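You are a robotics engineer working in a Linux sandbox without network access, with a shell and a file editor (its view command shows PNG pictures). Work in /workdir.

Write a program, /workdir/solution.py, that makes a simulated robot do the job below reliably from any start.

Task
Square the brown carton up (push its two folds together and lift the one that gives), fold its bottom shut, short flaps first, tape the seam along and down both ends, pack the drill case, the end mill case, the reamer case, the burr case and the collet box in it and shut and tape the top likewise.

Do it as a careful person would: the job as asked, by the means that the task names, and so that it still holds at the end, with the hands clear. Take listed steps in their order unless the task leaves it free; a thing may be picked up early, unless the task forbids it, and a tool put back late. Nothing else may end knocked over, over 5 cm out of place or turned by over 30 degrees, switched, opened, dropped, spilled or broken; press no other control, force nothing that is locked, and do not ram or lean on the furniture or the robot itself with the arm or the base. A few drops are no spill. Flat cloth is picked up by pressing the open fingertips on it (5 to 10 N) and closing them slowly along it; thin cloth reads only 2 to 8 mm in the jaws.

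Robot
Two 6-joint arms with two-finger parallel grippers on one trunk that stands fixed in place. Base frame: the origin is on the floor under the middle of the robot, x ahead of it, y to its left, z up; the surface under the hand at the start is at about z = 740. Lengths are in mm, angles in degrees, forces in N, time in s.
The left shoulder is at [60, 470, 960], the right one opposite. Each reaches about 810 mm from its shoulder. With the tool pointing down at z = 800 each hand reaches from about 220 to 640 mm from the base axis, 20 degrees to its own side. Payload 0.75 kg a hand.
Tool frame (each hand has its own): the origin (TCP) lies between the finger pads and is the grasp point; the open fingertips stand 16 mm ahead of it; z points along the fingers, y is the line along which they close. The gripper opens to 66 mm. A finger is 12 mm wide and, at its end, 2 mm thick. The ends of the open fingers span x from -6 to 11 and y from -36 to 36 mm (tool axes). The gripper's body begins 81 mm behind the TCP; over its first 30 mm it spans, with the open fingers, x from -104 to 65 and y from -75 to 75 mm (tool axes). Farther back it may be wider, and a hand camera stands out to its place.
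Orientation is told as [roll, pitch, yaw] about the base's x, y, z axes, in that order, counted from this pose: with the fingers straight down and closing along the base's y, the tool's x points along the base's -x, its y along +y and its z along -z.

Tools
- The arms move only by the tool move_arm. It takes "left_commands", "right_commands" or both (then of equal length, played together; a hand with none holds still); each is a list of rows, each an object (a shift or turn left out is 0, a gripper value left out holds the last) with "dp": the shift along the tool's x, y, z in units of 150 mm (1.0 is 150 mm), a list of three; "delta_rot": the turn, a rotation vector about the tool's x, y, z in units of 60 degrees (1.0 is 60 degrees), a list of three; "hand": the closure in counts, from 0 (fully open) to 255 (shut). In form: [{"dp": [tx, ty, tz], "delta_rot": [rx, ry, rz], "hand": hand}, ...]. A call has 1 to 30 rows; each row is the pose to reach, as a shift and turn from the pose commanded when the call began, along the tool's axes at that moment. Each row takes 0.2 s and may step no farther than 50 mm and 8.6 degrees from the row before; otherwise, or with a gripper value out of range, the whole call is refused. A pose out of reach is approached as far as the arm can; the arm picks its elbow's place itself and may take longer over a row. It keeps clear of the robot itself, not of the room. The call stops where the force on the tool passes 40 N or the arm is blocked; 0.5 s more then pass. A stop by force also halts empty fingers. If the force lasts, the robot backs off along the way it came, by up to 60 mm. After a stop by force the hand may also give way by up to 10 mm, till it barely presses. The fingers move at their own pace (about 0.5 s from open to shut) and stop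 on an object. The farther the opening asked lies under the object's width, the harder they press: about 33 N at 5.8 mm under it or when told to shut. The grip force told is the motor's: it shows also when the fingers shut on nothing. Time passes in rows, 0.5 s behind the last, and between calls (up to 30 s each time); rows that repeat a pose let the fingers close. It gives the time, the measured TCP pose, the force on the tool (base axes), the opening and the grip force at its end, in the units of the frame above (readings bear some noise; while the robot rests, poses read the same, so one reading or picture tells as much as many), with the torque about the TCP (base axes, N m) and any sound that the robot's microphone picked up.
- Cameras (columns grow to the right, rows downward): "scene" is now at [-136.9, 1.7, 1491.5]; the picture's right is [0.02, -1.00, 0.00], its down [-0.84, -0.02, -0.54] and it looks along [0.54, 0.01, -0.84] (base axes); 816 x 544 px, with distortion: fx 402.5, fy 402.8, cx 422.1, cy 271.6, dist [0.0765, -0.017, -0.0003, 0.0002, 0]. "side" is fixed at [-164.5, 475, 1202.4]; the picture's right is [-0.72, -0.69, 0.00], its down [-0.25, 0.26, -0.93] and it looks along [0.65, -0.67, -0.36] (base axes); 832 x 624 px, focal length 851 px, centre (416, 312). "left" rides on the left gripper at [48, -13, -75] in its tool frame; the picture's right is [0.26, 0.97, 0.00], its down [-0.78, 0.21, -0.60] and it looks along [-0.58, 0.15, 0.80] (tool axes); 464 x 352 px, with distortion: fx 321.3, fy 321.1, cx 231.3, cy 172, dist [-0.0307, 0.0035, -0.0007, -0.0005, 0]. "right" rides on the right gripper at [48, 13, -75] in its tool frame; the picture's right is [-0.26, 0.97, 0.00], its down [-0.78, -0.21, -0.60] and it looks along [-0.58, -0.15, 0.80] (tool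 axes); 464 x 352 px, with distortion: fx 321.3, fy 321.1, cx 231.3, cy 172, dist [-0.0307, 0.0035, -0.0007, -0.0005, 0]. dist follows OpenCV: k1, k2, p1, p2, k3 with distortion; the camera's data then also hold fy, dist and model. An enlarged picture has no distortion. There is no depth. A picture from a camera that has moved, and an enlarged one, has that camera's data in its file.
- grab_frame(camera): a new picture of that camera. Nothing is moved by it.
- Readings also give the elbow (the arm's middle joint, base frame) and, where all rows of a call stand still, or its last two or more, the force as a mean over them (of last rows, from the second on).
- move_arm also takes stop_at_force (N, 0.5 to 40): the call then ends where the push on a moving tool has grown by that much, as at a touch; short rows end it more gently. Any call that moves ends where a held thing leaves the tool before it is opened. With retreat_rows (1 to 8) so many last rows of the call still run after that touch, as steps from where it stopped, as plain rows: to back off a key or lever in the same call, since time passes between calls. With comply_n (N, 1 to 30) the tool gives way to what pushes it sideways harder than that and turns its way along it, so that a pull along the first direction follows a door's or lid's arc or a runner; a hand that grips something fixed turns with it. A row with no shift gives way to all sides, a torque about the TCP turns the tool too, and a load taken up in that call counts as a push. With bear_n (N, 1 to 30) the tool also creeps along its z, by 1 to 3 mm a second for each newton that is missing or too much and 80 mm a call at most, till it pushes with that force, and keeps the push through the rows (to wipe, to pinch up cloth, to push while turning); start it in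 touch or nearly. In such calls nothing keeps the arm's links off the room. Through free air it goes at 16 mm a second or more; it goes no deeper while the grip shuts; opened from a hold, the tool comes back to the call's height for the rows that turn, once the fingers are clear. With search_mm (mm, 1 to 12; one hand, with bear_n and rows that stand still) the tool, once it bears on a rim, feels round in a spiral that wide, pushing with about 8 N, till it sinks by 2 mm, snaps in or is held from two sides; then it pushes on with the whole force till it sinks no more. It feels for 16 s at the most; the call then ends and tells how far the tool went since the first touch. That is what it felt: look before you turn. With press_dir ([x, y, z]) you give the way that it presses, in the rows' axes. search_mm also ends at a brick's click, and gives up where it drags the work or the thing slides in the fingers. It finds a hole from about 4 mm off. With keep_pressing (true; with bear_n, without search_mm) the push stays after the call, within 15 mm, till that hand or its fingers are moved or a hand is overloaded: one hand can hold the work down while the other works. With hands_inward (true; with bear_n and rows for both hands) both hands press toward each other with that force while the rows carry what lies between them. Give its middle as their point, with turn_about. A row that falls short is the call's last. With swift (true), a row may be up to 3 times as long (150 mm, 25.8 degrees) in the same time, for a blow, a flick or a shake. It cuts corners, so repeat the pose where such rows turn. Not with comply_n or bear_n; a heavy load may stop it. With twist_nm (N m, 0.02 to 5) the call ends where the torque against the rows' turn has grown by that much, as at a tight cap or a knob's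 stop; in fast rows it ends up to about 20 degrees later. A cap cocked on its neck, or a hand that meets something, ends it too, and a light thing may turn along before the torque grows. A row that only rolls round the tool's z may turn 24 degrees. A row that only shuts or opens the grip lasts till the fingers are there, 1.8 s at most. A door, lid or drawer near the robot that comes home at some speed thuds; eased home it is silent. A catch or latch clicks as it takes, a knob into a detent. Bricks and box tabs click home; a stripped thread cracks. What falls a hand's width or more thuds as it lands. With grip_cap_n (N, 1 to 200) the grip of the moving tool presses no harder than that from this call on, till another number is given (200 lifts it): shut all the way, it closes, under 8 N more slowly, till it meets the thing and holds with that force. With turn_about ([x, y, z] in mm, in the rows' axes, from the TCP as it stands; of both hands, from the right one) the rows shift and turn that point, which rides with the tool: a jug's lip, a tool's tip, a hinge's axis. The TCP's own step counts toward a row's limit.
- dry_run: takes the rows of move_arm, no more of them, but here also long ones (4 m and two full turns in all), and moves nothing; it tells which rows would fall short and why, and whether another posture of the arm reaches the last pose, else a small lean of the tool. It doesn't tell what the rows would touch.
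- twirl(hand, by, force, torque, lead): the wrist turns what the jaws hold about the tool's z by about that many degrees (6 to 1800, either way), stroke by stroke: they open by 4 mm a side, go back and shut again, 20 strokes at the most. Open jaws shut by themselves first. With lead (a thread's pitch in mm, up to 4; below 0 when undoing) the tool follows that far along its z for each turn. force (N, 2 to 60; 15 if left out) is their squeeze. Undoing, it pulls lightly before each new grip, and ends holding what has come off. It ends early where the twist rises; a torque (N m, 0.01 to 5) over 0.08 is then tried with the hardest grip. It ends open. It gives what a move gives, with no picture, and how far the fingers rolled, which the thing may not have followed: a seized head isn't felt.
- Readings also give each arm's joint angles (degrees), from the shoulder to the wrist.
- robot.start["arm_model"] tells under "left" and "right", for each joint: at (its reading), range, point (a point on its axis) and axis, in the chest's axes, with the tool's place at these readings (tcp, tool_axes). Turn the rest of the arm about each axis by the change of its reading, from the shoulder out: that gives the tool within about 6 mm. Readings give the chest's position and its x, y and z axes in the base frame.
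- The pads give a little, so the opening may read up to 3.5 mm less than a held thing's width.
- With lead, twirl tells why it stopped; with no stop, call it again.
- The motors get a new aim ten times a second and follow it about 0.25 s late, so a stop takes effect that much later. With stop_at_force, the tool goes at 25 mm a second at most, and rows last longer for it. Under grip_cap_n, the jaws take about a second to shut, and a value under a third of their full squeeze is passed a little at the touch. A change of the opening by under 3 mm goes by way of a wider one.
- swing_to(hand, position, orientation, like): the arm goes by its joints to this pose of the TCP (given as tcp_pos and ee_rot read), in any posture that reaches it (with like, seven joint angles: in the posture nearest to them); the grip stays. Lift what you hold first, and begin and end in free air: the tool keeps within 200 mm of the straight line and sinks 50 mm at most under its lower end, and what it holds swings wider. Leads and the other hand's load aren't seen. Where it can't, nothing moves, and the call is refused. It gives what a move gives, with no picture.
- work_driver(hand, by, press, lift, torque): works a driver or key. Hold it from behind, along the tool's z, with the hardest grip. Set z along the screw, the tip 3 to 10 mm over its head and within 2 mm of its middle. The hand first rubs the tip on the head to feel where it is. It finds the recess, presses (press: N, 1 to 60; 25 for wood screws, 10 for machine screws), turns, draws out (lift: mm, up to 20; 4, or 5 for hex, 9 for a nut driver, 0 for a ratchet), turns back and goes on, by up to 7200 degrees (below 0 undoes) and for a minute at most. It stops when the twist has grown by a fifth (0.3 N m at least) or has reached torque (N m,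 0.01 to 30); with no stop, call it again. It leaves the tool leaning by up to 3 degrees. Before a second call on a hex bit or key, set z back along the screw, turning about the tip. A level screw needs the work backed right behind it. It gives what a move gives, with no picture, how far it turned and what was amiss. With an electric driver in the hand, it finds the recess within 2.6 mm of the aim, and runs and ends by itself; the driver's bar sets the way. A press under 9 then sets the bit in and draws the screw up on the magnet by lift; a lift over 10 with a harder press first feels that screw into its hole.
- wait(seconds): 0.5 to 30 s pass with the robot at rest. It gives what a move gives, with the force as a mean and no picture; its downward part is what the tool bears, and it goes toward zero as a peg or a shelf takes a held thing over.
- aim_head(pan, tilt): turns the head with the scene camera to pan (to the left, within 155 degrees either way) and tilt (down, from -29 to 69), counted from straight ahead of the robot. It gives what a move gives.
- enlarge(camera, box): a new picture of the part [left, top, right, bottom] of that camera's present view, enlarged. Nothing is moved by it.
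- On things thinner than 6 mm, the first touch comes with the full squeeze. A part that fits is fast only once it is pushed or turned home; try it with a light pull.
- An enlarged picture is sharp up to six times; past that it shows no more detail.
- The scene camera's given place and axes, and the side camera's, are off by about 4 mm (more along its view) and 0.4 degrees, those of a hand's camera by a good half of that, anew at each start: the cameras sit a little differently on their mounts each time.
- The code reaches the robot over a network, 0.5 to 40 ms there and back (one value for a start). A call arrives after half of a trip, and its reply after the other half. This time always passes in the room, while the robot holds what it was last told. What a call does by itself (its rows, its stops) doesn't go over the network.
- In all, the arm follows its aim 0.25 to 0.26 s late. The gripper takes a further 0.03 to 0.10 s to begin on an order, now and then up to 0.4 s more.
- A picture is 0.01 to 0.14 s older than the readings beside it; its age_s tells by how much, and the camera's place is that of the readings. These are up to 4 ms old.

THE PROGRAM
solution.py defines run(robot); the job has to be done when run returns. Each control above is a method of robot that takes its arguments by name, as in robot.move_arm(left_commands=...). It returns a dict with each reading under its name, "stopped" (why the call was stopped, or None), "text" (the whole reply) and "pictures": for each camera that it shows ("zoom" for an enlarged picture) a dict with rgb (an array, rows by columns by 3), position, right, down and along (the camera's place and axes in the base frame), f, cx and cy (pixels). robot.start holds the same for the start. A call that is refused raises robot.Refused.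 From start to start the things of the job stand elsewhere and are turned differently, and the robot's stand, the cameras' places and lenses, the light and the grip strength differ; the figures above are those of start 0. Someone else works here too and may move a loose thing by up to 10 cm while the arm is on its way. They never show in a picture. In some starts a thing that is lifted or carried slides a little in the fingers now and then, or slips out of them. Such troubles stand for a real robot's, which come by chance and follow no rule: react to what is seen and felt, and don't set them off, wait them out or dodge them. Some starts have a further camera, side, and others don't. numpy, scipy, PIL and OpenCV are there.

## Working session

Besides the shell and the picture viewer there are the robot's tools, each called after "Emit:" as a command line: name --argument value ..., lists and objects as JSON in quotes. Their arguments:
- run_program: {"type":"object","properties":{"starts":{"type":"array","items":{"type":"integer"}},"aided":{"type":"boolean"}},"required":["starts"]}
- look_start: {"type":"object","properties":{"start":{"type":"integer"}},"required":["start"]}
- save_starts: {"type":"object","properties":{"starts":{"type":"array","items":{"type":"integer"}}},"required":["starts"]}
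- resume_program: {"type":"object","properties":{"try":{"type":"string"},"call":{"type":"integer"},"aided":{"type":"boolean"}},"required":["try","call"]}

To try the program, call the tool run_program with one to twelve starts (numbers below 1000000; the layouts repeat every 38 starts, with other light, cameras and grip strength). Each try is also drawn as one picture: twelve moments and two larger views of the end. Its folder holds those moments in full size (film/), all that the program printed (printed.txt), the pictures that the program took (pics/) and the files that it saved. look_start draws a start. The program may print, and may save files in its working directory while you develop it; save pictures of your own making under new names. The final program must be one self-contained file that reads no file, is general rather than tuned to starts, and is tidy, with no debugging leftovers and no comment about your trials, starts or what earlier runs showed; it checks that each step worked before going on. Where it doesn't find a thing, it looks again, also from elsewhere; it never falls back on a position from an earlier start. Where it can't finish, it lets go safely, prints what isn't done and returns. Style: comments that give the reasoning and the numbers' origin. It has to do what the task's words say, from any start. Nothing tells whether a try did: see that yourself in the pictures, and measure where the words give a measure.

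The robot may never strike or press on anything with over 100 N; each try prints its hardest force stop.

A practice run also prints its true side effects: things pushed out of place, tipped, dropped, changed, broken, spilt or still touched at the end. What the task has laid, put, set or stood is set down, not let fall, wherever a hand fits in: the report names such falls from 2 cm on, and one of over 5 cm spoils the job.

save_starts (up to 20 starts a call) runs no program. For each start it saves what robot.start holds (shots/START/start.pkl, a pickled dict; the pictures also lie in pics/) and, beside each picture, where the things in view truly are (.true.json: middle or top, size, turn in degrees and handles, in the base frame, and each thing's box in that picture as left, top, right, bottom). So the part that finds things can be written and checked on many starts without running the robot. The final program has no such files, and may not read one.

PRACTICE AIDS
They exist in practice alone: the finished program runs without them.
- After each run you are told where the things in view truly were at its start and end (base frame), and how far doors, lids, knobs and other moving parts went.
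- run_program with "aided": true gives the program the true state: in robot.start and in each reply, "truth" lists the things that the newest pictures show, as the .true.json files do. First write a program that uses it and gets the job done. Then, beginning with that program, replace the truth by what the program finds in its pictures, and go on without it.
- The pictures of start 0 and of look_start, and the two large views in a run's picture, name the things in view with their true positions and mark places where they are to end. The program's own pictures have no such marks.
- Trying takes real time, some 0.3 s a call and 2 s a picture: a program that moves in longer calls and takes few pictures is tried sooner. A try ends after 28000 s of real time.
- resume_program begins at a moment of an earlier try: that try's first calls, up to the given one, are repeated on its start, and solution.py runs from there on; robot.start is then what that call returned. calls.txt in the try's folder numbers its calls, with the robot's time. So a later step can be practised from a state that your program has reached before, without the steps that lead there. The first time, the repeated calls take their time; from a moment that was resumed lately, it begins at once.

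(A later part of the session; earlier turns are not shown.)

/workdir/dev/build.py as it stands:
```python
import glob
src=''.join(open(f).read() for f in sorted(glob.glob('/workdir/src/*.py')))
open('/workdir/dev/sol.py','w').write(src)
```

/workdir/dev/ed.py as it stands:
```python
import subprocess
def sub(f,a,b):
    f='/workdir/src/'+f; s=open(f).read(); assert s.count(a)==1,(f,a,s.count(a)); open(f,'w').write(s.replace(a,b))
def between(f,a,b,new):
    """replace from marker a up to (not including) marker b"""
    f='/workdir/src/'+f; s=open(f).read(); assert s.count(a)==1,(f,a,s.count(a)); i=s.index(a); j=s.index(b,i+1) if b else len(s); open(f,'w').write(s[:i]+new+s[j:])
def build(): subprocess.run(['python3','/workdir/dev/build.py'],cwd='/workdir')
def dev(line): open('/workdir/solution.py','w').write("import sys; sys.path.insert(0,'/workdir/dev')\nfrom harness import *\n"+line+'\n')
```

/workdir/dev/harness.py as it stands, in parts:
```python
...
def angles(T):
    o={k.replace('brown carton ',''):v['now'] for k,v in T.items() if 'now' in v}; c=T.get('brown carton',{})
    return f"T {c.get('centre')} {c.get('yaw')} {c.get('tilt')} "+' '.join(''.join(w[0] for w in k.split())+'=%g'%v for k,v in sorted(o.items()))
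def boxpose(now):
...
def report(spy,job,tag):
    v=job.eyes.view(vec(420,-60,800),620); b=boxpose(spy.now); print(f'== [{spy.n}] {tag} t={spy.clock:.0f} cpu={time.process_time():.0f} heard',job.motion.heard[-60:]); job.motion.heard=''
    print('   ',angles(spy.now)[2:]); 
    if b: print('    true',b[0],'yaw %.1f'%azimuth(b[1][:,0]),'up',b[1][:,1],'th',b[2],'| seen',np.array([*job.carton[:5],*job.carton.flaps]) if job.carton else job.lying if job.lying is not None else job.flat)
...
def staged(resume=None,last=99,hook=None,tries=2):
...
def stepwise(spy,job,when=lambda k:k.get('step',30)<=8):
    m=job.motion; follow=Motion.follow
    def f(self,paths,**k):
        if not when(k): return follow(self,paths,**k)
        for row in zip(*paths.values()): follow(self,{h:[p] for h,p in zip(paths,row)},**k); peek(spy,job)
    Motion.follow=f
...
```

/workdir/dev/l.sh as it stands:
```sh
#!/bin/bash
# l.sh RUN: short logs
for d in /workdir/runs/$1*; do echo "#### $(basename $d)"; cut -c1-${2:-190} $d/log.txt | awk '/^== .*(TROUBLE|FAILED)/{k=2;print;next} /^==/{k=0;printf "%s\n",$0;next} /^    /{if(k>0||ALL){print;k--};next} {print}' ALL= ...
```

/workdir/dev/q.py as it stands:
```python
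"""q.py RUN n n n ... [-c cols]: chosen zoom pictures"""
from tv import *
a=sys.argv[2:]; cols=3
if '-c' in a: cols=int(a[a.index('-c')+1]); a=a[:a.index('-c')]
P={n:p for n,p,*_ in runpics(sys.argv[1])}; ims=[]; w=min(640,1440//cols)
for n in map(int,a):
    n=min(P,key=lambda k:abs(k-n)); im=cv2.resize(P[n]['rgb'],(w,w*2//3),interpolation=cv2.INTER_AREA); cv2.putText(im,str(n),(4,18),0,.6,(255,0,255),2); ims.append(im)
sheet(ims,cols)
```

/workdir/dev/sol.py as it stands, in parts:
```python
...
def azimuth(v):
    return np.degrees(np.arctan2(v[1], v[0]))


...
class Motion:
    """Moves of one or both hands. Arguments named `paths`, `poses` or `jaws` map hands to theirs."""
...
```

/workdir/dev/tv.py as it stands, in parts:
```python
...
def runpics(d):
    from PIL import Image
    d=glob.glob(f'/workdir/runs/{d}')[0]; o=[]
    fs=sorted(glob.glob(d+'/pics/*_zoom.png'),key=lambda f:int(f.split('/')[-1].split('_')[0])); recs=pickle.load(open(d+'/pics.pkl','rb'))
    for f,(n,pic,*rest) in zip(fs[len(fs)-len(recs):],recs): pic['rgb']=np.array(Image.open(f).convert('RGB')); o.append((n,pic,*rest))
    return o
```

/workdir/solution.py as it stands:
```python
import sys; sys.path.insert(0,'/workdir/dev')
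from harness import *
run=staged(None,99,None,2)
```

Emit:
run_program --starts '[39,40,61,45]' --aided true

```text
start 39: the program ran to its end; ended at 763 s after 362 calls; force stops 0; side effects: none; picture: runs/072_start39/film.png
truly, at the start (base frame, mm): brown carton middle [460.0, -188.0, 742.0], turned -76.0 degrees; drill case middle [316.0, -6.0, 751.0], turned 39.0 degrees; brown carton inside top [419.0, -199.0, 818.0], turned -76.0 degrees; end mill case middle [331.0, 156.0, 752.0], turned 160.0 degrees; reamer case middle [609.0, -37.0, 753.0], turned -107.0 degrees; burr case middle [479.0, 86.0, 750.0], turned 76.0 degrees; collet box middle [573.0, 118.0, 764.0], turned 172.0 degrees; brown carton left bottom flap middle [374.0, -184.0, 748.0], turned to 0.0 degrees (shut 90.0, open 0.0); brown carton front bottom flap middle [376.0, -210.0, 742.0], turned to 0.0 degrees (shut 90.0, open 0.0); brown carton back bottom flap middle [414.0, -355.0, 751.0], turned to 0.0 degrees (shut 90.0, open 0.0); brown carton left wall middle [453.0, -164.0, 748.0], turned to 2.0 degrees (shut 90.0, open 0.0); brown carton right bottom flap middle [424.0, -378.0, 744.0], turned to -0.0 degrees (shut 90.0, open 0.0); brown carton back wall middle [497.0, -333.0, 751.0], turned to 178.0 degrees (shut 90.0, open 0.0); brown carton left top flap middle [533.0, -143.0, 748.0], turned to 0.0 degrees (shut 90.0, open 0.0); brown carton front top flap middle [543.0, -167.0, 742.0], turned to 0.0 degrees (shut 90.0, open 0.0); brown carton back top flap middle [581.0, -312.0, 751.0], turned to 0.0 degrees (shut 90.0, open 0.0)
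truly, at the end (base frame, mm): brown carton middle [429.0, 5.0, 790.0], turned -88.0 degrees; drill case middle [526.0, 206.0, 762.0], turned -80.0 degrees; brown carton inside top [352.0, 3.0, 748.0], turned -88.0 degrees; end mill case middle [331.0, 156.0, 752.0], turned 160.0 degrees; reamer case middle [585.0, -759.0, 753.0], turned -88.0 degrees; burr case middle [479.0, 86.0, 750.0], turned 76.0 degrees; collet box middle [573.0, 118.0, 764.0], turned 172.0 degrees; brown carton left top flap middle [349.0, 103.0, 872.0], turned to 0.0 degrees (shut 90.0, open 0.0); blue tape gun middle [481.0, -509.0, 769.0], turned 25.0 degrees; brown carton left wall middle [349.0, 103.0, 790.0], turned to 88.9 degrees (shut 90.0, open 0.0)
truly, parts that move: brown carton left bottom flap turns from 90 (shut) to 0 (open) degrees: 0 at the start, 0 to 160.6 on the way, 89.9 at the end; brown carton front bottom flap turns from 90 (shut) to 0 (open) degrees: 0 at the start, -1.5 to 90.4 on the way, 90.2 at the end; brown carton back bottom flap turns from 90 (shut) to 0 (open) degrees: 0 at the start, -1.5 to 90.4 on the way, 90.1 at the end; brown carton left wall turns from 90 (shut) to 0 (open) degrees: 2 at the start, 2 to 98.8 on the way, 88.9 at the end; brown carton right bottom flap turns from 90 (shut) to 0 (open) degrees: -0 at the start, -0 to 161.8 on the way, 89.9 at the end; brown carton back wall turns from 90 (shut) to 0 (open) degrees: 178 at the start, 81.2 to 178 on the way, 91.1 at the end; brown carton left top flap turns from 90 (shut) to 0 (open) degrees: 0 at the start, 0 to 0 on the way, 0 at the end; brown carton front top flap turns from 90 (shut) to 0 (open) degrees: 0 at the start, -122.1 to 2.2 on the way, -69.5 at the end

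start 40: the program ran to its end; ended at 950 s after 428 calls; force stops 0; side effects: none; picture: runs/072_start40/film.png
truly, at the start (base frame, mm): brown carton middle [346.0, -121.0, 742.0], turned -39.0 degrees; drill case middle [403.0, 314.0, 751.0], turned -107.0 degrees; brown carton inside top [319.0, -154.0, 818.0], turned -39.0 degrees; end mill case middle [349.0, 184.0, 752.0], turned 9.0 degrees; reamer case middle [418.0, 69.0, 753.0], turned -48.0 degrees; burr case middle [589.0, 222.0, 750.0], turned -120.0 degrees; collet box middle [302.0, 80.0, 764.0], turned -85.0 degrees; brown carton left wall middle [326.0, -105.0, 748.0], turned to 2.0 degrees (shut 90.0, open 0.0); brown carton left bottom flap middle [274.0, -169.0, 748.0], turned to 0.0 degrees (shut 90.0, open 0.0); brown carton left top flap middle [378.0, -41.0, 748.0], turned to 0.0 degrees (shut 90.0, open 0.0); brown carton front bottom flap middle [292.0, -188.0, 742.0], turned to 0.0 degrees (shut 90.0, open 0.0); brown carton front top flap middle [400.0, -53.0, 742.0], turned to 0.0 degrees (shut 90.0, open 0.0); brown carton back wall middle [462.0, -215.0, 751.0], turned to 178.0 degrees (shut 90.0, open 0.0); brown carton back bottom flap middle [408.0, -282.0, 751.0], turned to 0.0 degrees (shut 90.0, open 0.0); brown carton back top flap middle [517.0, -147.0, 751.0], turned to 0.0 degrees (shut 90.0, open 0.0); brown carton right wall middle [482.0, -230.0, 744.0], turned to 2.0 degrees (shut 90.0, open 0.0)
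truly, at the end (base frame, mm): brown carton middle [334.0, -146.0, 864.0], turned -38.0 degrees; drill case middle [403.0, 314.0, 751.0], turned -107.0 degrees; brown carton inside top [381.0, -85.0, 906.0], turned -38.0 degrees; end mill case middle [573.0, 366.0, 752.0], turned -90.0 degrees; reamer case middle [511.0, 362.0, 753.0], turned 90.0 degrees; burr case middle [589.0, 222.0, 750.0], turned -120.0 degrees; collet box middle [560.0, 144.0, 764.0], turned 90.0 degrees; brown carton back bottom flap middle [408.0, -57.0, 912.0], turned to 90.5 degrees (shut 90.0, open 0.0); brown carton left bottom flap middle [332.0, -48.0, 905.0], turned to 94.1 degrees (shut 90.0, open 0.0); brown carton back wall middle [431.0, -27.0, 864.0], turned to 91.5 degrees (shut 90.0, open 0.0); brown carton left wall middle [302.0, -24.0, 864.0], turned to 88.5 degrees (shut 90.0, open 0.0); brown carton front bottom flap middle [358.0, -116.0, 912.0], turned to 90.5 degrees (shut 90.0, open 0.0)
truly, parts that move: brown carton left wall turns from 90 (shut) to 0 (open) degrees: 2 at the start, 2 to 98.9 on the way, 88.5 at the end; brown carton left bottom flap turns from 90 (shut) to 0 (open) degrees: 0 at the start, 0 to 162.2 on the way, 94.1 at the end; brown carton left top flap turns from 90 (shut) to 0 (open) degrees: 0 at the start, 0 to 0 on the way, 0 at the end; brown carton front bottom flap turns from 90 (shut) to 0 (open) degrees: 0 at the start, -1.5 to 90.6 on the way, 90.5 at the end; brown carton front top flap turns from 90 (shut) to 0 (open) degrees: 0 at the start, -1.1 to 1.7 on the way, 0.2 at the end; brown carton back wall turns from 90 (shut) to 0 (open) degrees: 178 at the start, 81.1 to 178 on the way, 91.5 at the end; brown carton back bottom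 flap turns from 90 (shut) to 0 (open) degrees: 0 at the start, -1.5 to 90.5 on the way, 90.5 at the end; brown carton back top flap turns from 90 (shut) to 0 (open) degrees: 0 at the start, 0 to 2.9 on the way, 1.9 at the end

start 61: the program ran to its end; ended at 1135 s after 539 calls; force stops 2, the hardest at 47 N; side effects: none; picture: runs/072_start61/film.png
truly, at the start (base frame, mm): brown carton middle [482.0, -287.0, 742.0], turned -72.0 degrees; drill case middle [466.0, 29.0, 751.0], turned 31.0 degrees; brown carton inside top [442.0, -300.0, 818.0], turned -72.0 degrees; end mill case middle [332.0, 48.0, 752.0], turned -160.0 degrees; reamer case middle [633.0, -132.0, 753.0], turned -72.0 degrees; burr case middle [388.0, 155.0, 750.0], turned 149.0 degrees; collet box middle [432.0, -60.0, 764.0], turned -11.0 degrees; brown carton back bottom flap middle [446.0, -456.0, 751.0], turned to 0.0 degrees (shut 90.0, open 0.0); brown carton front bottom flap middle [400.0, -314.0, 742.0], turned to 0.0 degrees (shut 90.0, open 0.0); brown carton left bottom flap middle [396.0, -289.0, 748.0], turned to 0.0 degrees (shut 90.0, open 0.0); brown carton right bottom flap middle [457.0, -479.0, 744.0], turned to -0.0 degrees (shut 90.0, open 0.0); brown carton back wall middle [528.0, -430.0, 751.0], turned to 178.0 degrees (shut 90.0, open 0.0); brown carton left wall middle [475.0, -263.0, 748.0], turned to 2.0 degrees (shut 90.0, open 0.0); brown carton right wall middle [536.0, -454.0, 744.0], turned to 2.0 degrees (shut 90.0, open 0.0); brown carton back top flap middle [610.0, -404.0, 751.0], turned to 0.0 degrees (shut 90.0, open 0.0); brown carton left top flap middle [553.0, -238.0, 748.0], turned to 0.0 degrees (shut 90.0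, open 0.0)
truly, at the end (base frame, mm): brown carton middle [406.0, 12.0, 790.0], turned -41.0 degrees; drill case middle [404.0, -89.0, 758.0], turned 51.0 degrees; brown carton inside top [355.0, -45.0, 748.0], turned -41.0 degrees; end mill case middle [317.0, -18.0, 759.0], turned -133.0 degrees; reamer case middle [363.0, -54.0, 756.0], turned 50.0 degrees; burr case middle [335.0, -71.0, 779.0], turned 48.0 degrees; collet box middle [387.0, -21.0, 793.0], turned 49.0 degrees; brown carton right wall middle [434.0, -115.0, 790.0], turned to 87.5 degrees (shut 90.0, open 0.0); brown carton left wall middle [281.0, 20.0, 790.0], turned to 87.5 degrees (shut 90.0, open 0.0); brown carton left top flap middle [311.0, -4.0, 837.0], turned to 85.3 degrees (shut 90.0, open 0.0); brown carton right top flap middle [428.0, -110.0, 872.0], turned to 11.1 degrees (shut 90.0, open 0.0); brown carton right bottom flap middle [405.0, -91.0, 745.0], turned to 89.7 degrees (shut 90.0, open 0.0); brown carton left bottom flap middle [311.0, -4.0, 745.0], turned to 89.7 degrees (shut 90.0, open 0.0); brown carton back bottom flap middle [335.0, -78.0, 742.0], turned to 90.0 degrees (shut 90.0, open 0.0); brown carton back wall middle [309.0, -107.0, 790.0], turned to 92.5 degrees (shut 90.0, open 0.0); brown carton front top flap middle [413.0, 20.0, 875.0], turned to -16.2 degrees (shut 90.0, open 0.0)
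truly, parts that move: brown carton back bottom flap turns from 90 (shut) to 0 (open) degrees: 0 at the start, -1.5 to 90.4 on the way, 90 at the end; brown carton front bottom flap turns from 90 (shut) to 0 (open) degrees: 0 at the start, -1.5 to 90.4 on the way, 90 at the end; brown carton left bottom flap turns from 90 (shut) to 0 (open) degrees: 0 at the start, 0 to 159.5 on the way, 89.7 at the end; brown carton right bottom flap turns from 90 (shut) to 0 (open) degrees: -0 at the start, -0 to 162.7 on the way, 89.7 at the end; brown carton back wall turns from 90 (shut) to 0 (open) degrees: 178 at the start, 82.5 to 178 on the way, 92.5 at the end; brown carton left wall turns from 90 (shut) to 0 (open) degrees: 2 at the start, 2 to 97.5 on the way, 87.5 at the end; brown carton right wall turns from 90 (shut) to 0 (open) degrees: 2 at the start, 2 to 97.5 on the way, 87.5 at the end; brown carton back top flap turns from 90 (shut) to 0 (open) degrees: 0 at the start, -130 to 2.6 on the way, -18.7 at the end

start 45: the program ran to its end; ended at 182 s after 87 calls; force stops 0; side effects: none; picture: runs/072_start45/film.png
truly, at the start (base frame, mm): brown carton middle [360.0, -145.0, 742.0], turned -89.0 degrees; drill case middle [459.0, 215.0, 751.0], turned 14.0 degrees; brown carton inside top [318.0, -146.0, 818.0], turned -89.0 degrees; end mill case middle [317.0, 180.0, 752.0], turned 82.0 degrees; reamer case middle [515.0, 71.0, 753.0], turned -84.0 degrees; burr case middle [631.0, 80.0, 750.0], turned -41.0 degrees; collet box middle [612.0, 310.0, 764.0], turned -148.0 degrees; brown carton left wall middle [359.0, -120.0, 748.0], turned to 2.0 degrees (shut 90.0, open 0.0); brown carton left bottom flap middle [277.0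, -122.0, 748.0], turned to 0.0 degrees (shut 90.0, open 0.0); brown carton front bottom flap middle [274.0, -147.0, 742.0], turned to 0.0 degrees (shut 90.0, open 0.0); brown carton left top flap middle [442.0, -117.0, 748.0], turned to 0.0 degrees (shut 90.0, open 0.0); brown carton front top flap middle [446.0, -142.0, 742.0], turned to 0.0 degrees (shut 90.0, open 0.0); brown carton back wall middle [364.0, -295.0, 751.0], turned to 178.0 degrees (shut 90.0, open 0.0); brown carton back bottom flap middle [278.0, -297.0, 751.0], turned to 0.0 degrees (shut 90.0, open 0.0); brown carton right wall middle [365.0, -320.0, 744.0], turned to 2.0 degrees (shut 90.0, open 0.0); brown carton back top flap middle [450.0, -292.0, 751.0], turned to 0.0 degrees (shut 90.0, open 0.0)
truly, at the end (base frame, mm): brown carton middle [360.0, -145.0, 742.0], turned -89.0 degrees; drill case middle [459.0, 215.0, 751.0], turned 14.0 degrees; brown carton inside top [318.0, -146.0, 818.0], turned -89.0 degrees; end mill case middle [317.0, 180.0, 752.0], turned 82.0 degrees; reamer case middle [515.0, 71.0, 753.0], turned -84.0 degrees; burr case middle [609.0, -13.0, 750.0], turned -42.0 degrees; collet box middle [612.0, 310.0, 764.0], turned -148.0 degrees; brown carton right wall middle [365.0, -320.0, 744.0], turned to 2.0 degrees (shut 90.0, open 0.0); brown carton back wall middle [364.0, -295.0, 751.0], turned to 178.0 degrees (shut 90.0, open 0.0); brown carton right bottom flap middle [282.0, -322.0, 744.0], turned to -0.0 degrees (shut 90.0, open 0.0); brown carton back bottom flap middle [278.0, -297.0, 751.0], turned to 0.0 degrees (shut 90.0, open 0.0); brown carton right top flap middle [447.0, -317.0, 744.0], turned to -0.0 degrees (shut 90.0, open 0.0); brown carton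 back top flap middle [450.0, -292.0, 751.0], turned to 0.0 degrees (shut 90.0, open 0.0); blue tape gun middle [534.0, -527.0, 769.0], turned 25.0 degrees
truly, parts that move: brown carton left wall turns from 90 (shut) to 0 (open) degrees: 2 at the start, 2 to 2 on the way, 2 at the end; brown carton left bottom flap turns from 90 (shut) to 0 (open) degrees: 0 at the start, 0 to 0 on the way, 0 at the end; brown carton front bottom flap turns from 90 (shut) to 0 (open) degrees: 0 at the start, 0 to 0 on the way, 0 at the end; brown carton left top flap turns from 90 (shut) to 0 (open) degrees: 0 at the start, 0 to 0 on the way, 0 at the end; brown carton front top flap turns from 90 (shut) to 0 (open) degrees: 0 at the start, 0 to 0 on the way, 0 at the end; brown carton back wall turns from 90 (shut) to 0 (open) degrees: 178 at the start, 178 to 178 on the way, 178 at the end; brown carton back bottom flap turns from 90 (shut) to 0 (open) degrees: 0 at the start, 0 to 0 on the way, 0 at the end; brown carton right wall turns from 90 (shut) to 0 (open) degrees: 2 at the start, 2 to 2 on the way, 2 at the end
```

```bash
cd /workdir/dev; ./l.sh 072 170 | sed -E 's/np\.(float|int)64//g; s/ heard .*//'
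```

```text
#### 072_start39
== [50] 0 look over the table t=121 cpu=20
  [66] picked drill case left ((0.0), (0.0), (0.0), (0.0)) [318.9 -11.3  38.5] true [316.0, -6.0, 751.0] w 44.7
  [67] NOTE heard: thud stopped in row 21 (left hand): the held thing left the tool; the commanded pose is now the measured 
  at clear_table:1604 > park:1596 > set_down:1572 > glide:424 > send:351
Trying to make room: stopped in row 21 (left hand): the held thing left the tool; the commanded pose is now the measured one.
== [68] TROUBLE t=168 cpu=29
    [460.0, -188.0, 742.0] -76.0 0 bbf=0 btf=0 bw=178 ftf=0 ltf=0 lw=2 rbf=-0
    true [ 478.4 -260.7  746.3] yaw -75.3 up [1.  0.3 0. ] th 2.0 | seen [ 476.8 -265.5  -75.1]
  [94] picked reamer case right ((0.0), (20.0), (-23.0), (-24.0)) [610.6 -39.8  71. ] true [609.0, -37.0, 753.0] w 25.5
== [103] 1 make room t=237 cpu=38
  [127] fold gave True 6.5
== [135] 2 square the carton up t=309 cpu=43
== [151] 3 stand it bottom up t=348 cpu=47
  [174] NOTE  stopped in row 1 (left hand): the held thing left the tool; the commanded pose is now the measured o
  [181] fold_short_flaps [324.0, -155.0, 864.0] -41.0 90 bbf=-1.4 fbf=-1.4 rbf=102.2 rw=87.4
  [203] fold_long_flaps [336.0, -159.0, 864.0] -33.0 90 bbf=90.4 btf=-0.1 bw=91 fbf=90.4 lbf=92.2 ltf=0 lw=88.9 rbf=91.5 rw=88.9
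  [216] grip [-57.1 -17.5  -3.9] 51
  [239] NOTE heard: snap None
  [239] strip whole True
== [255] 4 fold and tape its bottom t=573 cpu=74
== [273] 5 turn it over t=626 cpu=81
== [294] 6 spread its flaps t=667 cpu=88
  at pack:1618 > f:101 > pick:1560 > check_held:1567
Trying to pack the drill case: the drill case is not squarely in the jaws (0.0 mm).
== [305] TROUBLE t=685 cpu=92
    [429.0, 5.0, 790.0] -88.0 90 bbf=90.1 fbf=90.2 ftf=-69.5 lbf=89.9 ltf=0 lw=88.9 rbf=89.9
    true [352.    1.4 790.2] yaw -88.4 up [0. 0. 1.] th 88.9 | seen [344.8  -0.7  91.3   0.4 838.    0.    0.  -65.  -55. ]
  at pack:1614 > locate:1478 > look_at_case:1459 > search:1053
Trying to pack the drill case: the drill case was not found.
== [333] TROUBLE t=728 cpu=112
    [429.0, 5.0, 790.0] -88.0 90 ltf=0 lw=88.9
    true [352.2   1.1 789.8] yaw -88.2 up [-0.  0.  1.] th 88.9 | seen [344.9  -0.7  91.3   0.5 838.    0.    0.  -65.  -55. ]
  at pack:1614 > locate:1478 > look_at_case:1459 > search:1053
Trying to pack the drill case: the drill case was not found.
== [361] TROUBLE t=763 cpu=130
    [429.0, 5.0, 790.0] -88.0 90 ltf=0 lw=88.9
    true [352.2   1.1 789.8] yaw -88.2 up [-0.  0.  1.] th 88.9 | seen [345.   -0.8  91.2   0.7 838.    0.    0.  -65.  -55. ]
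== [362] FAILED t=763 cpu=130
    [429.0, 5.0, 790.0] -88.0 90 ltf=0 lw=88.9
    true [352.2   1.1 789.8] yaw -88.2 up [-0.  0.  1.] th 88.9 | seen [345.   -0.8  91.2   0.7 838.    0.    0.  -65.  -55. ]
#### 072_start40
== [50] 0 look over the table t=120 cpu=18
  [66] picked end mill case left ((0.0), (0.0), (0.0), (0.0)) [348.1 179.1   8.8] true [349.0, 184.0, 752.0] w 39.8
  [82] picked collet box left ((180), (-10), (0), (0)) [297.4  80.9  94.9] true [302.0, 80.0, 764.0] w 44.6
  [100] picked reamer case left ((180.0), (0.0), (0.0), (0.0)) [411.   70.2 132.1] true [418.0, 69.0, 753.0] w 25.4
== [109] 1 make room t=238 cpu=37
  at square_up:1677 > place_flat:1645
Trying to square the carton up: the flat carton did not follow the fingers.
== [126] TROUBLE t=289 cpu=40
    [398.0, -58.0, 742.0] -71.0 0 
  at square_up:1677 > place_flat:1645
Trying to square the carton up: the flat carton did not follow the fingers.
== [144] TROUBLE t=328 cpu=43
    [403.0, -54.0, 742.0] -82.0 0 
  [171] fold gave True 6.5
== [179] 2 square the carton up t=403 cpu=48
== [195] 3 stand it bottom up t=440 cpu=52
  [213] fold_short_flaps [328.0, -167.0, 864.0] -42.0 90 bbf=-1.4 fbf=0.7 ftf=0.6 lbf=104.4 rbf=105 rtf=-0 rw=87.3
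  [236] fold_long_flaps [342.0, -168.0, 864.0] -36.0 90 bbf=90.5 btf=0.9 bw=91.4 fbf=90.6 lbf=96.5 ltf=0 lw=88.6 rbf=94.1 rw=88.6
  [251] grip [-57.8 -17.5  -2.7] 48
  [275] NOTE heard: snap None
  [275] strip whole True
  at seal:1891
Trying to fold and tape its bottom: the seam is not taped shut from end to end.
== [291] TROUBLE t=649 cpu=75
    [340.0, -162.0, 864.0] -36.0 90 bbf=90.5 bw=91.4 lbf=94.9 lw=88.6
    true [ 387.  -100.9  864. ] yaw -36.4 up [ 0. -0. -1.] th 88.6 | seen [390.4 -99.  144.1  -3.7 912.   90.   90.   90.   90. ]
  [319] fold_long_flaps [341.0, -161.0, 864.0] -36.0 90 bbf=90.5 btf=2.7 bw=91.4 fbf=90.5 lbf=94.8 ltf=0 lw=88.6 rbf=94 rw=88.6
  [333] grip [-46.9 -17.5  -2.5] 45
  at seal:1887 > tape:1858 > f:101 > lay_strip:1832
Trying to fold and tape its bottom: the roller did not get over the first edge.
== [339] TROUBLE t=751 cpu=87
    [337.0, -161.0, 864.0] -37.0 90 bbf=90.5 bw=91.4 fbf=90.5 lbf=94.8 ltf=0 lw=88.6 rbf=94 rw=88.6
    true [ 384.5 -101.   863.9] yaw -36.9 up [-0.  0. -1.] th 88.6 | seen [391.4 -99.3 144.5  -3.4 912.   90.   90.   90.   90. ]
  [340] NOTE heard: snap None
  [374] fold_long_flaps [336.0, -151.0, 864.0] -38.0 90 bbf=90.5 btf=1.8 bw=91.4 fbf=90.5 lbf=94.8 ltf=0 lw=88.6 rbf=93.9 rw=88.6
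  [389] grip [-55.2 -17.5  -4.8] 46
  [411] NOTE heard: snap None
  [411] strip whole True
  at seal:1891
Trying to fold and tape its bottom: the seam is not taped shut from end to end.
== [427] TROUBLE t=947 cpu=103
    [334.0, -146.0, 864.0] -38.0 90 bbf=90.5 bw=91.5 fbf=90.5 lbf=94.1 lw=88.5
    true [382.6 -86.6 864. ] yaw -37.8 up [ 0. -0. -1.] th 88.5 | seen [385.7 -84.6 142.8  -4.  912.   90.   90.   90.   90. ]
== [428] FAILED t=947 cpu=103
    [334.0, -146.0, 864.0] -38.0 90 bbf=90.5 bw=91.5 fbf=90.5 lbf=94.1 lw=88.5
    true [382.6 -86.6 864. ] yaw -37.8 up [ 0. -0. -1.] th 88.5 | seen [385.7 -84.6 142.8  -4.  912.   90.   90.   90.   90. ]
#### 072_start45
== [50] 0 look over the table t=120 cpu=19
  at clear_table:1604 > park:1595 > f:101 > pick:1560 > check_held:1567
Trying to make room: the burr case is not squarely in the jaws (0.0 mm).
== [66] TROUBLE t=156 cpu=26
    [360.0, -145.0, 742.0] -89.0 0 btf=0 ftf=0 lbf=0 ltf=0 lw=2 rtf=-0
    true [ 361.9 -219.5  746.2] yaw -88.5 up [1. 0. 0.] th 2.0 | seen [ 356.1 -218.2  -86.4]
  at clear_table:1604 > park:1592
Trying to make room: there is no room to move the burr case out of the way.
== [76] TROUBLE t=165 cpu=31
    [360.0, -145.0, 742.0] -89.0 0 bbf=0 btf=0 bw=178 rbf=-0 rtf=-0 rw=2
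    true [ 361.9 -219.7  746.5] yaw -88.4 up [1. 0. 0.] th 2.0 | seen [ 356.1 -218.2  -86.4]
  at clear_table:1604 > park:1592
Trying to make room: there is no room to move the burr case out of the way.
== [86] TROUBLE t=176 cpu=36
    [360.0, -145.0, 742.0] -89.0 0 bbf=0 btf=0 bw=178 rbf=-0 rtf=-0 rw=2
    true [ 361.9 -219.7  746.5] yaw -88.4 up [1. 0. 0.] th 2.0 | seen [ 356.1 -218.2  -86.4]
== [87] FAILED t=176 cpu=36
    [360.0, -145.0, 742.0] -89.0 0 bbf=0 btf=0 bw=178 rbf=-0 rtf=-0 rw=2
    true [ 361.9 -219.7  746.5] yaw -88.4 up [1. 0. 0.] th 2.0 | seen [ 356.1 -218.2  -86.4]
#### 072_start61
== [50] 0 look over the table t=121 cpu=21
  [66] picked end mill case left ((0.0), (10.0), (0.0), (0.0)) [325.6  46.1  20.2] true [332.0, 48.0, 752.0] w 39.8
  [83] picked drill case left ((0.0), (20.0), (0.0), (0.0)) [458.1  25.6  30.5] true [466.0, 29.0, 751.0] w 44.5
  [99] picked collet box left ((90), (30), (0), (0)) [431.2 -60.7 171.4] true [432.0, -60.0, 764.0] w 44.7
  [119] picked reamer case right ((180.0), (0.0), (23.0), (0.0)) [ 627.5 -126.4  107.6] true [633.0, -132.0, 753.0] w 25.8
== [129] 1 make room t=289 cpu=44
  [154] fold gave True 6.5
== [162] 2 square the carton up t=366 cpu=50
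== [178] 3 stand it bottom up t=404 cpu=54
  [201] NOTE  stopped in row 1 (left hand): the held thing left the tool; the commanded pose is now the measured o
  [208] fold_short_flaps [328.0, -162.0, 864.0] -41.0 90 bbf=-1.4 fbf=-1.4 ftf=-0 rbf=102 rw=87.4
  [230] fold_long_flaps [342.0, -165.0, 864.0] -33.0 90 bbf=90.4 bw=92.5 fbf=90.4 ftf=0.2 lbf=92.7 ltf=0 lw=87.5 rbf=92.7 rw=87.5
  [244] grip [-58.3 -17.5  -5.5] 52
  [267] NOTE heard: snap None
  [267] strip whole True
== [283] 4 fold and tape its bottom t=631 cpu=83
== [301] 5 turn it over t=685 cpu=90
== [322] 6 spread its flaps t=725 cpu=98
  [333] picked drill case left ((180), (18), (0), (26)) [517.7 200.6  90.4] true [517.0, 200.0, 751.0] w 44.6
== [343] 7 pack the drill case t=765 cpu=104
  [358] picked end mill case left ((180), (18), (0), (26)) [588.2 184.7  90.6] true [591.0, 187.0, 752.0] w 39.4
== [368] 8 pack the end mill case t=811 cpu=112
  [379] picked reamer case right ((0), (12), (0), (24)) [ 390.8 -757.9   90.2] true [395.0, -752.0, 753.0] w 25.4
== [389] 9 pack the reamer case t=848 cpu=118
  [398] NOTE  stopped in row 1 (left hand): the force on the tool passed its limit at 47 N (the readings are from 
  at pack:1618 > f:101 > pick:1557 > settle:485 > follow:375
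Trying to pack the burr case: stopped in row 1 (left hand): the force on the tool passed its limit at 47 N (the readings are from after the stop); the commanded pose is n
== [399] TROUBLE t=865 cpu=122
    [426.0, -2.0, 790.0] -90.0 90 bbf=90.1 btf=-74.6 bw=92.5 fbf=90.1 ftf=-68.4 lbf=89.8 ltf=9.3 lw=87.5 rbf=89.8
    true [348.8  -4.6 790.1] yaw -90.4 up [0. 0. 1.] th 87.5 | seen [334.6  -5.8  89.6   2.3 838.    0.    0.  -65.  -50. ]
  [421] picked burr case left ((0), (6), (0), (22)) [385.5 152.7 149.2] true [388.0, 155.0, 750.0] w 35.1
== [432] 10 pack the burr case t=922 cpu=129
  [443] picked collet box left ((0), (18), (0), (0)) [437.8 232.7  88.3] true [441.0, 239.0, 764.0] w 44.7
== [453] 11 pack the collet box t=956 cpu=136
  [478] NOTE  stopped in row 21 (right hand): the force on the tool passed its limit at 40 N (the readings are fro
  at seal:1884 > f:101 > fold_short_flaps:1732 > both:381 > follow:375
Trying to fold and tape its top: stopped in row 21 (right hand): the force on the tool passed its limit at 40 N (the readings are from after the stop); the commanded pose
== [479] TROUBLE t=1020 cpu=148
    [437.0, -31.0, 790.0] -44.0 90 bbf=90 bw=92.5 fbf=90 lbf=89.7 ltf=115.5 lw=87.5 rbf=89.7 rtf=14.5 rw=87.5
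    true [386.3 -88.5 790. ] yaw -43.9 up [0. 0. 1.] th 87.5 | seen [ 389.4 -101.7  136.4    1.3  838.     0.     0.   -70.   -70. ]
  [501] fold_short_flaps [406.0, 2.0, 790.0] -45.0 90 btf=-74.5 ftf=-68.2 rtf=11.2
  [523] NOTE  stopped in row 3 (left hand): the arm was blocked; the commanded pose is now the measured one
  at seal:1885 > f:101 > fold_long_flaps:1761 > bend:392 > both:381
Trying to fold and tape its top: stopped in row 3 (left hand): the arm was blocked; the commanded pose is now the measured one.
== [524] TROUBLE t=1103 cpu=163
    [406.0, 12.0, 790.0] -41.0 90 bbf=90 btf=2.2 bw=92.5 ftf=1.8 ltf=85.3 lw=87.5 rbf=89.7 rtf=11.1 rw=87.5
    true [357.5 -47.5 789.9] yaw -41.5 up [-0.  0.  1.] th 87.5 | seen [351.8 -58.3 134.9   1.6 838.   70.   15.  -75.  -65. ]
  [537] NOTE left hand out of reach, approached as far as the arm can: row 6 (row 6: the arm would meet the robot's body; short by 25 None
  at seal:1882 > set_straight:1954 > both:381 > follow:375 > send:351
Trying to fold and tape its top: a pose was out of reach.
== [538] TROUBLE t=1135 cpu=171
    [406.0, 12.0, 790.0] -41.0 90 bbf=90 bw=92.5 ftf=-16.2 lbf=89.7 ltf=85.3 lw=87.5 rbf=89.7 rtf=11.1 rw=87.5
    true [357.5 -47.5 790. ] yaw -41.5 up [-0. -0.  1.] th 87.5 | seen [358.6 -49.6 138.9   1.6 838.   70.   15.  -20.  -15. ]
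== [539] FAILED t=1135 cpu=171
    [406.0, 12.0, 790.0] -41.0 90 bbf=90 bw=92.5 ftf=-16.2 lbf=89.7 ltf=85.3 lw=87.5 rbf=89.7 rtf=11.1 rw=87.5
    true [357.5 -47.5 790. ] yaw -41.5 up [-0. -0.  1.] th 87.5 | seen [358.6 -49.6 138.9   1.6 838.   70.   15.  -20.  -15. ]
```

```bash
cd /workdir/dev; python3 - <<'E'
from tv import *
from harness import boxpose,angles
for n,pic,now,q in runpics('072_start61'):
    if 385<n<540: 
        b=boxpose(now); print(n,b and b[0],b and round(azimuth(b[1][:,0])+180,1),' '.join(a for a in angles(now).split() if 'tf=' in a))
E
python3 q.py 072_start61 399 466 468 473 479 501 -c 3
```

```text
388 None None ltf=0
389 None None ltf=0
390 None None ltf=0
391 None None ltf=0
392 None None ltf=0
396 [348.8  -4.6 790.1] 89.6 btf=-74.6 ftf=-68.4 ltf=0
399 [348.8  -4.6 790.1] 89.6 btf=-74.6 ftf=-68.4 ltf=9.3
405 [349.2  -4.9 789.8] 89.6 ftf=-68.4 ltf=1.4
406 [349.2  -4.9 789.8] 89.6 ftf=-68.4 ltf=1.4
407 [349.2  -4.9 789.8] 89.6 ftf=-68.4 ltf=1.4
412 [349.   -4.7 790.2] 89.4 btf=-74.6 ftf=-68.4 ltf=1.4
415 [349.2  -4.9 789.8] 89.6 ftf=-68.4 ltf=1.4
422 [349.  -12.3 789.9] 89.4 btf=-74.6 ftf=-68.4 ltf=1.5 rtf=-0
431 [348.9 -12.1 789.8] 89.3 ltf=1.5
432 [348.9 -12.1 789.8] 89.3 ltf=1.5
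433 [348.9 -12.1 789.8] 89.3 ltf=1.5
434 [348.9 -12.1 789.8] 89.3 ltf=1.5
435 [348.9 -12.1 789.8] 89.3 ltf=1.5
438 [349.  -12.3 790.1] 89.4 btf=-74.6 ftf=-68.3 ltf=1.5
444 [349.  -12.3 789.9] 89.4 btf=-74.6 ftf=-68.3 ltf=1.5 rtf=-0
452 None None ltf=1.5
453 None None ltf=1.5
454 None None ltf=1.5
455 None None ltf=1.5
461 [349.  -12.2 790. ] 89.4 btf=-74.6 ftf=-68.3 ltf=1.5 rtf=-0
470 [393.  -97.6 790.2] 137.4 btf=-74.6 rtf=-0
471 [393.  -97.6 790.2] 137.4 btf=-74.6 rtf=-0
475 [394.  -97.5 790. ] 136.0 btf=-74.6 ftf=-68.3 ltf=1.4 rtf=-0
479 [386.3 -88.5 790. ] 136.1 ltf=115.5 rtf=14.5
484 [385.1 -88.5 790. ] 137.7 btf=-74.5 ftf=-68.3 rtf=5.9
485 [385.1 -88.5 790. ] 137.7 btf=-74.5 ftf=-68.3 rtf=5.9
490 [386.3 -88.5 790. ] 136.1 btf=-74.5 ftf=-68.3 ltf=66.1 rtf=5.9
500 [352.5 -54.4 790. ] 136.2 btf=-74.5 ftf=-68.2 rtf=11.2
501 [352.5 -54.4 790. ] 136.2 btf=-74.5 ftf=-68.2 rtf=11.2
502 [352.5 -54.4 790. ] 136.2 btf=-74.5 ftf=-68.2 rtf=11.2
505 [353.3 -54.7 789.8] 134.8 btf=-74.7 ftf=-68.2 ltf=85.3 rtf=11.2
524 [357.5 -47.5 789.9] 138.5 btf=2.2 ftf=1.8 ltf=85.3 rtf=11.1
529 None None ftf=-16.2
530 None None ftf=-16.2
536 [357.5 -47.5 790. ] 138.5 btf=-18.7 ftf=-16.2 ltf=85.3 rtf=11.1
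538 [357.5 -47.5 790. ] 138.5 ftf=-16.2 ltf=85.3 rtf=11.1
539 [357.5 -47.5 790. ] 138.5 ftf=-16.2 ltf=85.3 rtf=11.1
```

View /workdir/view/s.png

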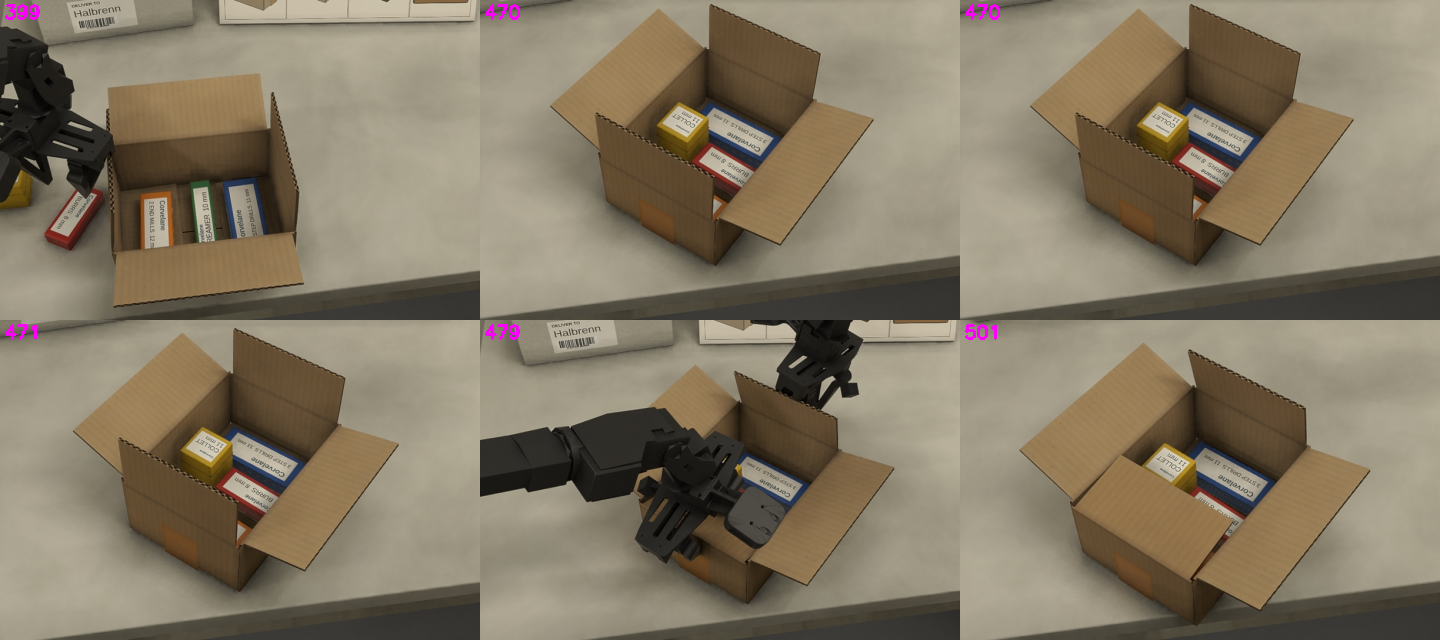

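```bash
cd /workdir/dev; python3 q.py 072_start40 251 290 333 339 389 426 -c 3
```

```text
(no output)
```

View /workdir/view/s.png

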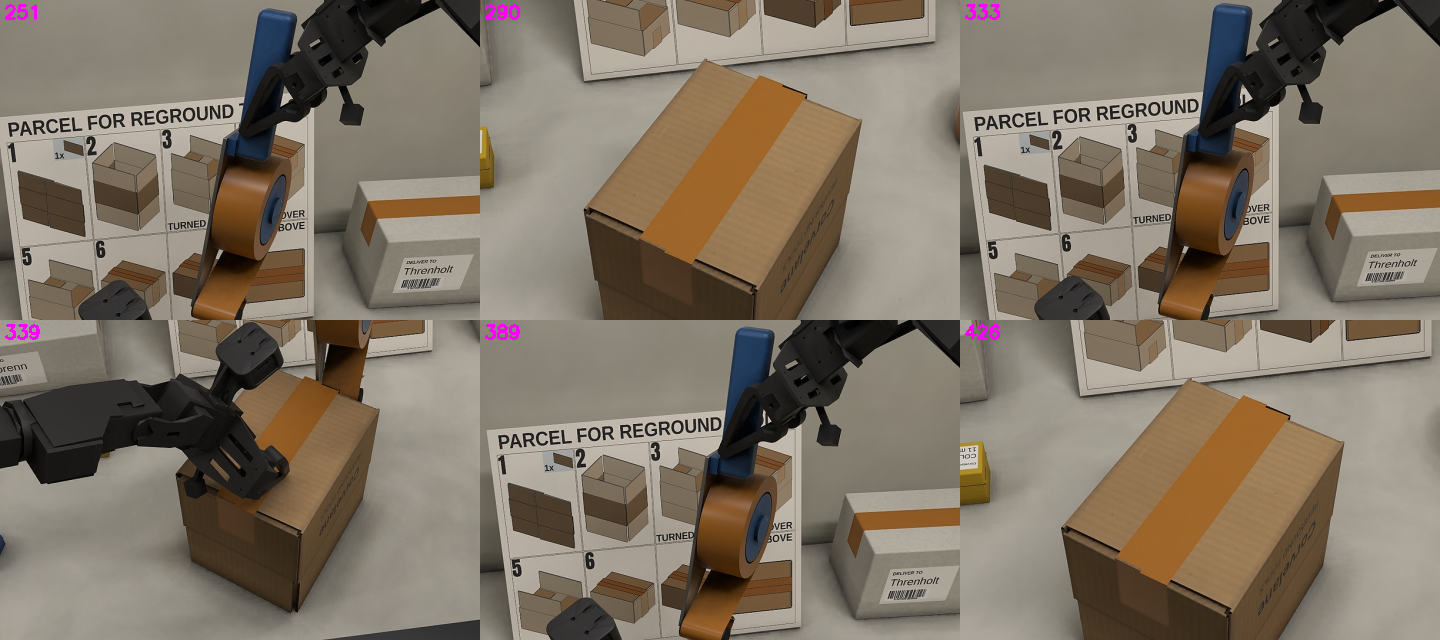

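```bash
cd /workdir/dev; cat >> harness.py <<'E'
def within(name,when=lambda k:k.get('step',30)<=8,stop=False):
    def hook(spy,job):
        g=getattr(Job,name)
        def f(self,*a):
            old=Motion.follow; stepwise(spy,job,when)
            try: g(self,*a)
            finally: Motion.follow=old
            if stop: report(spy,job,'STOP'); raise Enough
        setattr(Job,name,f)
    return hook
E
python3 - <<'E'
from ed import *
dev("run=staged('072_start61/ck11.pkl',12,within('fold_short_flaps',stop=True),0)")
E
```

```text
(no output)
```

Emit:
resume_program --try "072_start61" --call 453 --aided true

```text
start 61: the program ran to its end; ended at 962 s after 4 calls; force stops 1, the hardest at 40 N; side effects: none; picture: runs/073_start61/film.png
truly, at the start (base frame, mm): brown carton middle [482.0, -287.0, 742.0], turned -72.0 degrees; drill case middle [466.0, 29.0, 751.0], turned 31.0 degrees; brown carton inside top [442.0, -300.0, 818.0], turned -72.0 degrees; end mill case middle [332.0, 48.0, 752.0], turned -160.0 degrees; reamer case middle [633.0, -132.0, 753.0], turned -72.0 degrees; burr case middle [388.0, 155.0, 750.0], turned 149.0 degrees; collet box middle [432.0, -60.0, 764.0], turned -11.0 degrees; brown carton back bottom flap middle [446.0, -456.0, 751.0], turned to 0.0 degrees (shut 90.0, open 0.0); brown carton front bottom flap middle [400.0, -314.0, 742.0], turned to 0.0 degrees (shut 90.0, open 0.0); brown carton left bottom flap middle [396.0, -289.0, 748.0], turned to 0.0 degrees (shut 90.0, open 0.0); brown carton right bottom flap middle [457.0, -479.0, 744.0], turned to -0.0 degrees (shut 90.0, open 0.0); brown carton back wall middle [528.0, -430.0, 751.0], turned to 178.0 degrees (shut 90.0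, open 0.0); brown carton left wall middle [475.0, -263.0, 748.0], turned to 2.0 degrees (shut 90.0, open 0.0); brown carton right wall middle [536.0, -454.0, 744.0], turned to 2.0 degrees (shut 90.0, open 0.0); brown carton back top flap middle [610.0, -404.0, 751.0], turned to 0.0 degrees (shut 90.0, open 0.0); brown carton left top flap middle [553.0, -238.0, 748.0], turned to 0.0 degrees (shut 90.0, open 0.0)
truly, at the end (base frame, mm): brown carton middle [549.0, -48.0, 864.0], turned -35.0 degrees; drill case middle [518.0, 205.0, 751.0], turned -89.0 degrees; brown carton inside top [593.0, 15.0, 906.0], turned -35.0 degrees; end mill case middle [594.0, 192.0, 752.0], turned 93.0 degrees; reamer case middle [352.0, -21.0, 753.0], turned 14.0 degrees; burr case middle [426.0, 196.0, 750.0], turned 162.0 degrees; collet box middle [388.0, -11.0, 790.0], turned 1.0 degrees; blue tape gun middle [532.0, -657.0, 769.0], turned -7.0 degrees
truly, parts that move: brown carton back bottom flap turns from 90 (shut) to 0 (open) degrees: 0 at the start, -1.5 to 90.4 on the way, 53.2 at the end; brown carton front bottom flap turns from 90 (shut) to 0 (open) degrees: 0 at the start, -1.5 to 90.4 on the way, 53.1 at the end; brown carton left bottom flap turns from 90 (shut) to 0 (open) degrees: 0 at the start, 0 to 159.7 on the way, 92.7 at the end; brown carton right bottom flap turns from 90 (shut) to 0 (open) degrees: -0 at the start, -0 to 163.6 on the way, 93.2 at the end; brown carton back wall turns from 90 (shut) to 0 (open) degrees: 178 at the start, 82.7 to 178 on the way, 92.6 at the end; brown carton left wall turns from 90 (shut) to 0 (open) degrees: 2 at the start, 2 to 97.3 on the way, 87.4 at the end; brown carton right wall turns from 90 (shut) to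 0 (open) degrees: 2 at the start, 2 to 97.3 on the way, 87.4 at the end; brown carton back top flap turns from 90 (shut) to 0 (open) degrees: 0 at the start, -0.3 to 3.4 on the way, -0.3 at the end
```

```bash
cd /workdir/dev; cat ../runs/073*/log.txt | cut -c1-200 | sed -E 's/ [blfr]bf=[-0-9.]+//g'
```

```text
  at seal:1882 > set_straight:1953 > approach:1504 > begin:478
Trying to fold and tape its top: the left hand cannot work at [297. -28. 815.].
== [456] TROUBLE t=0 cpu=6 heard 
    [549.0, -48.0, 864.0] -35.0 90 
== [457] FAILED t=0 cpu=6 heard 
    [549.0, -48.0, 864.0] -35.0 90 
```

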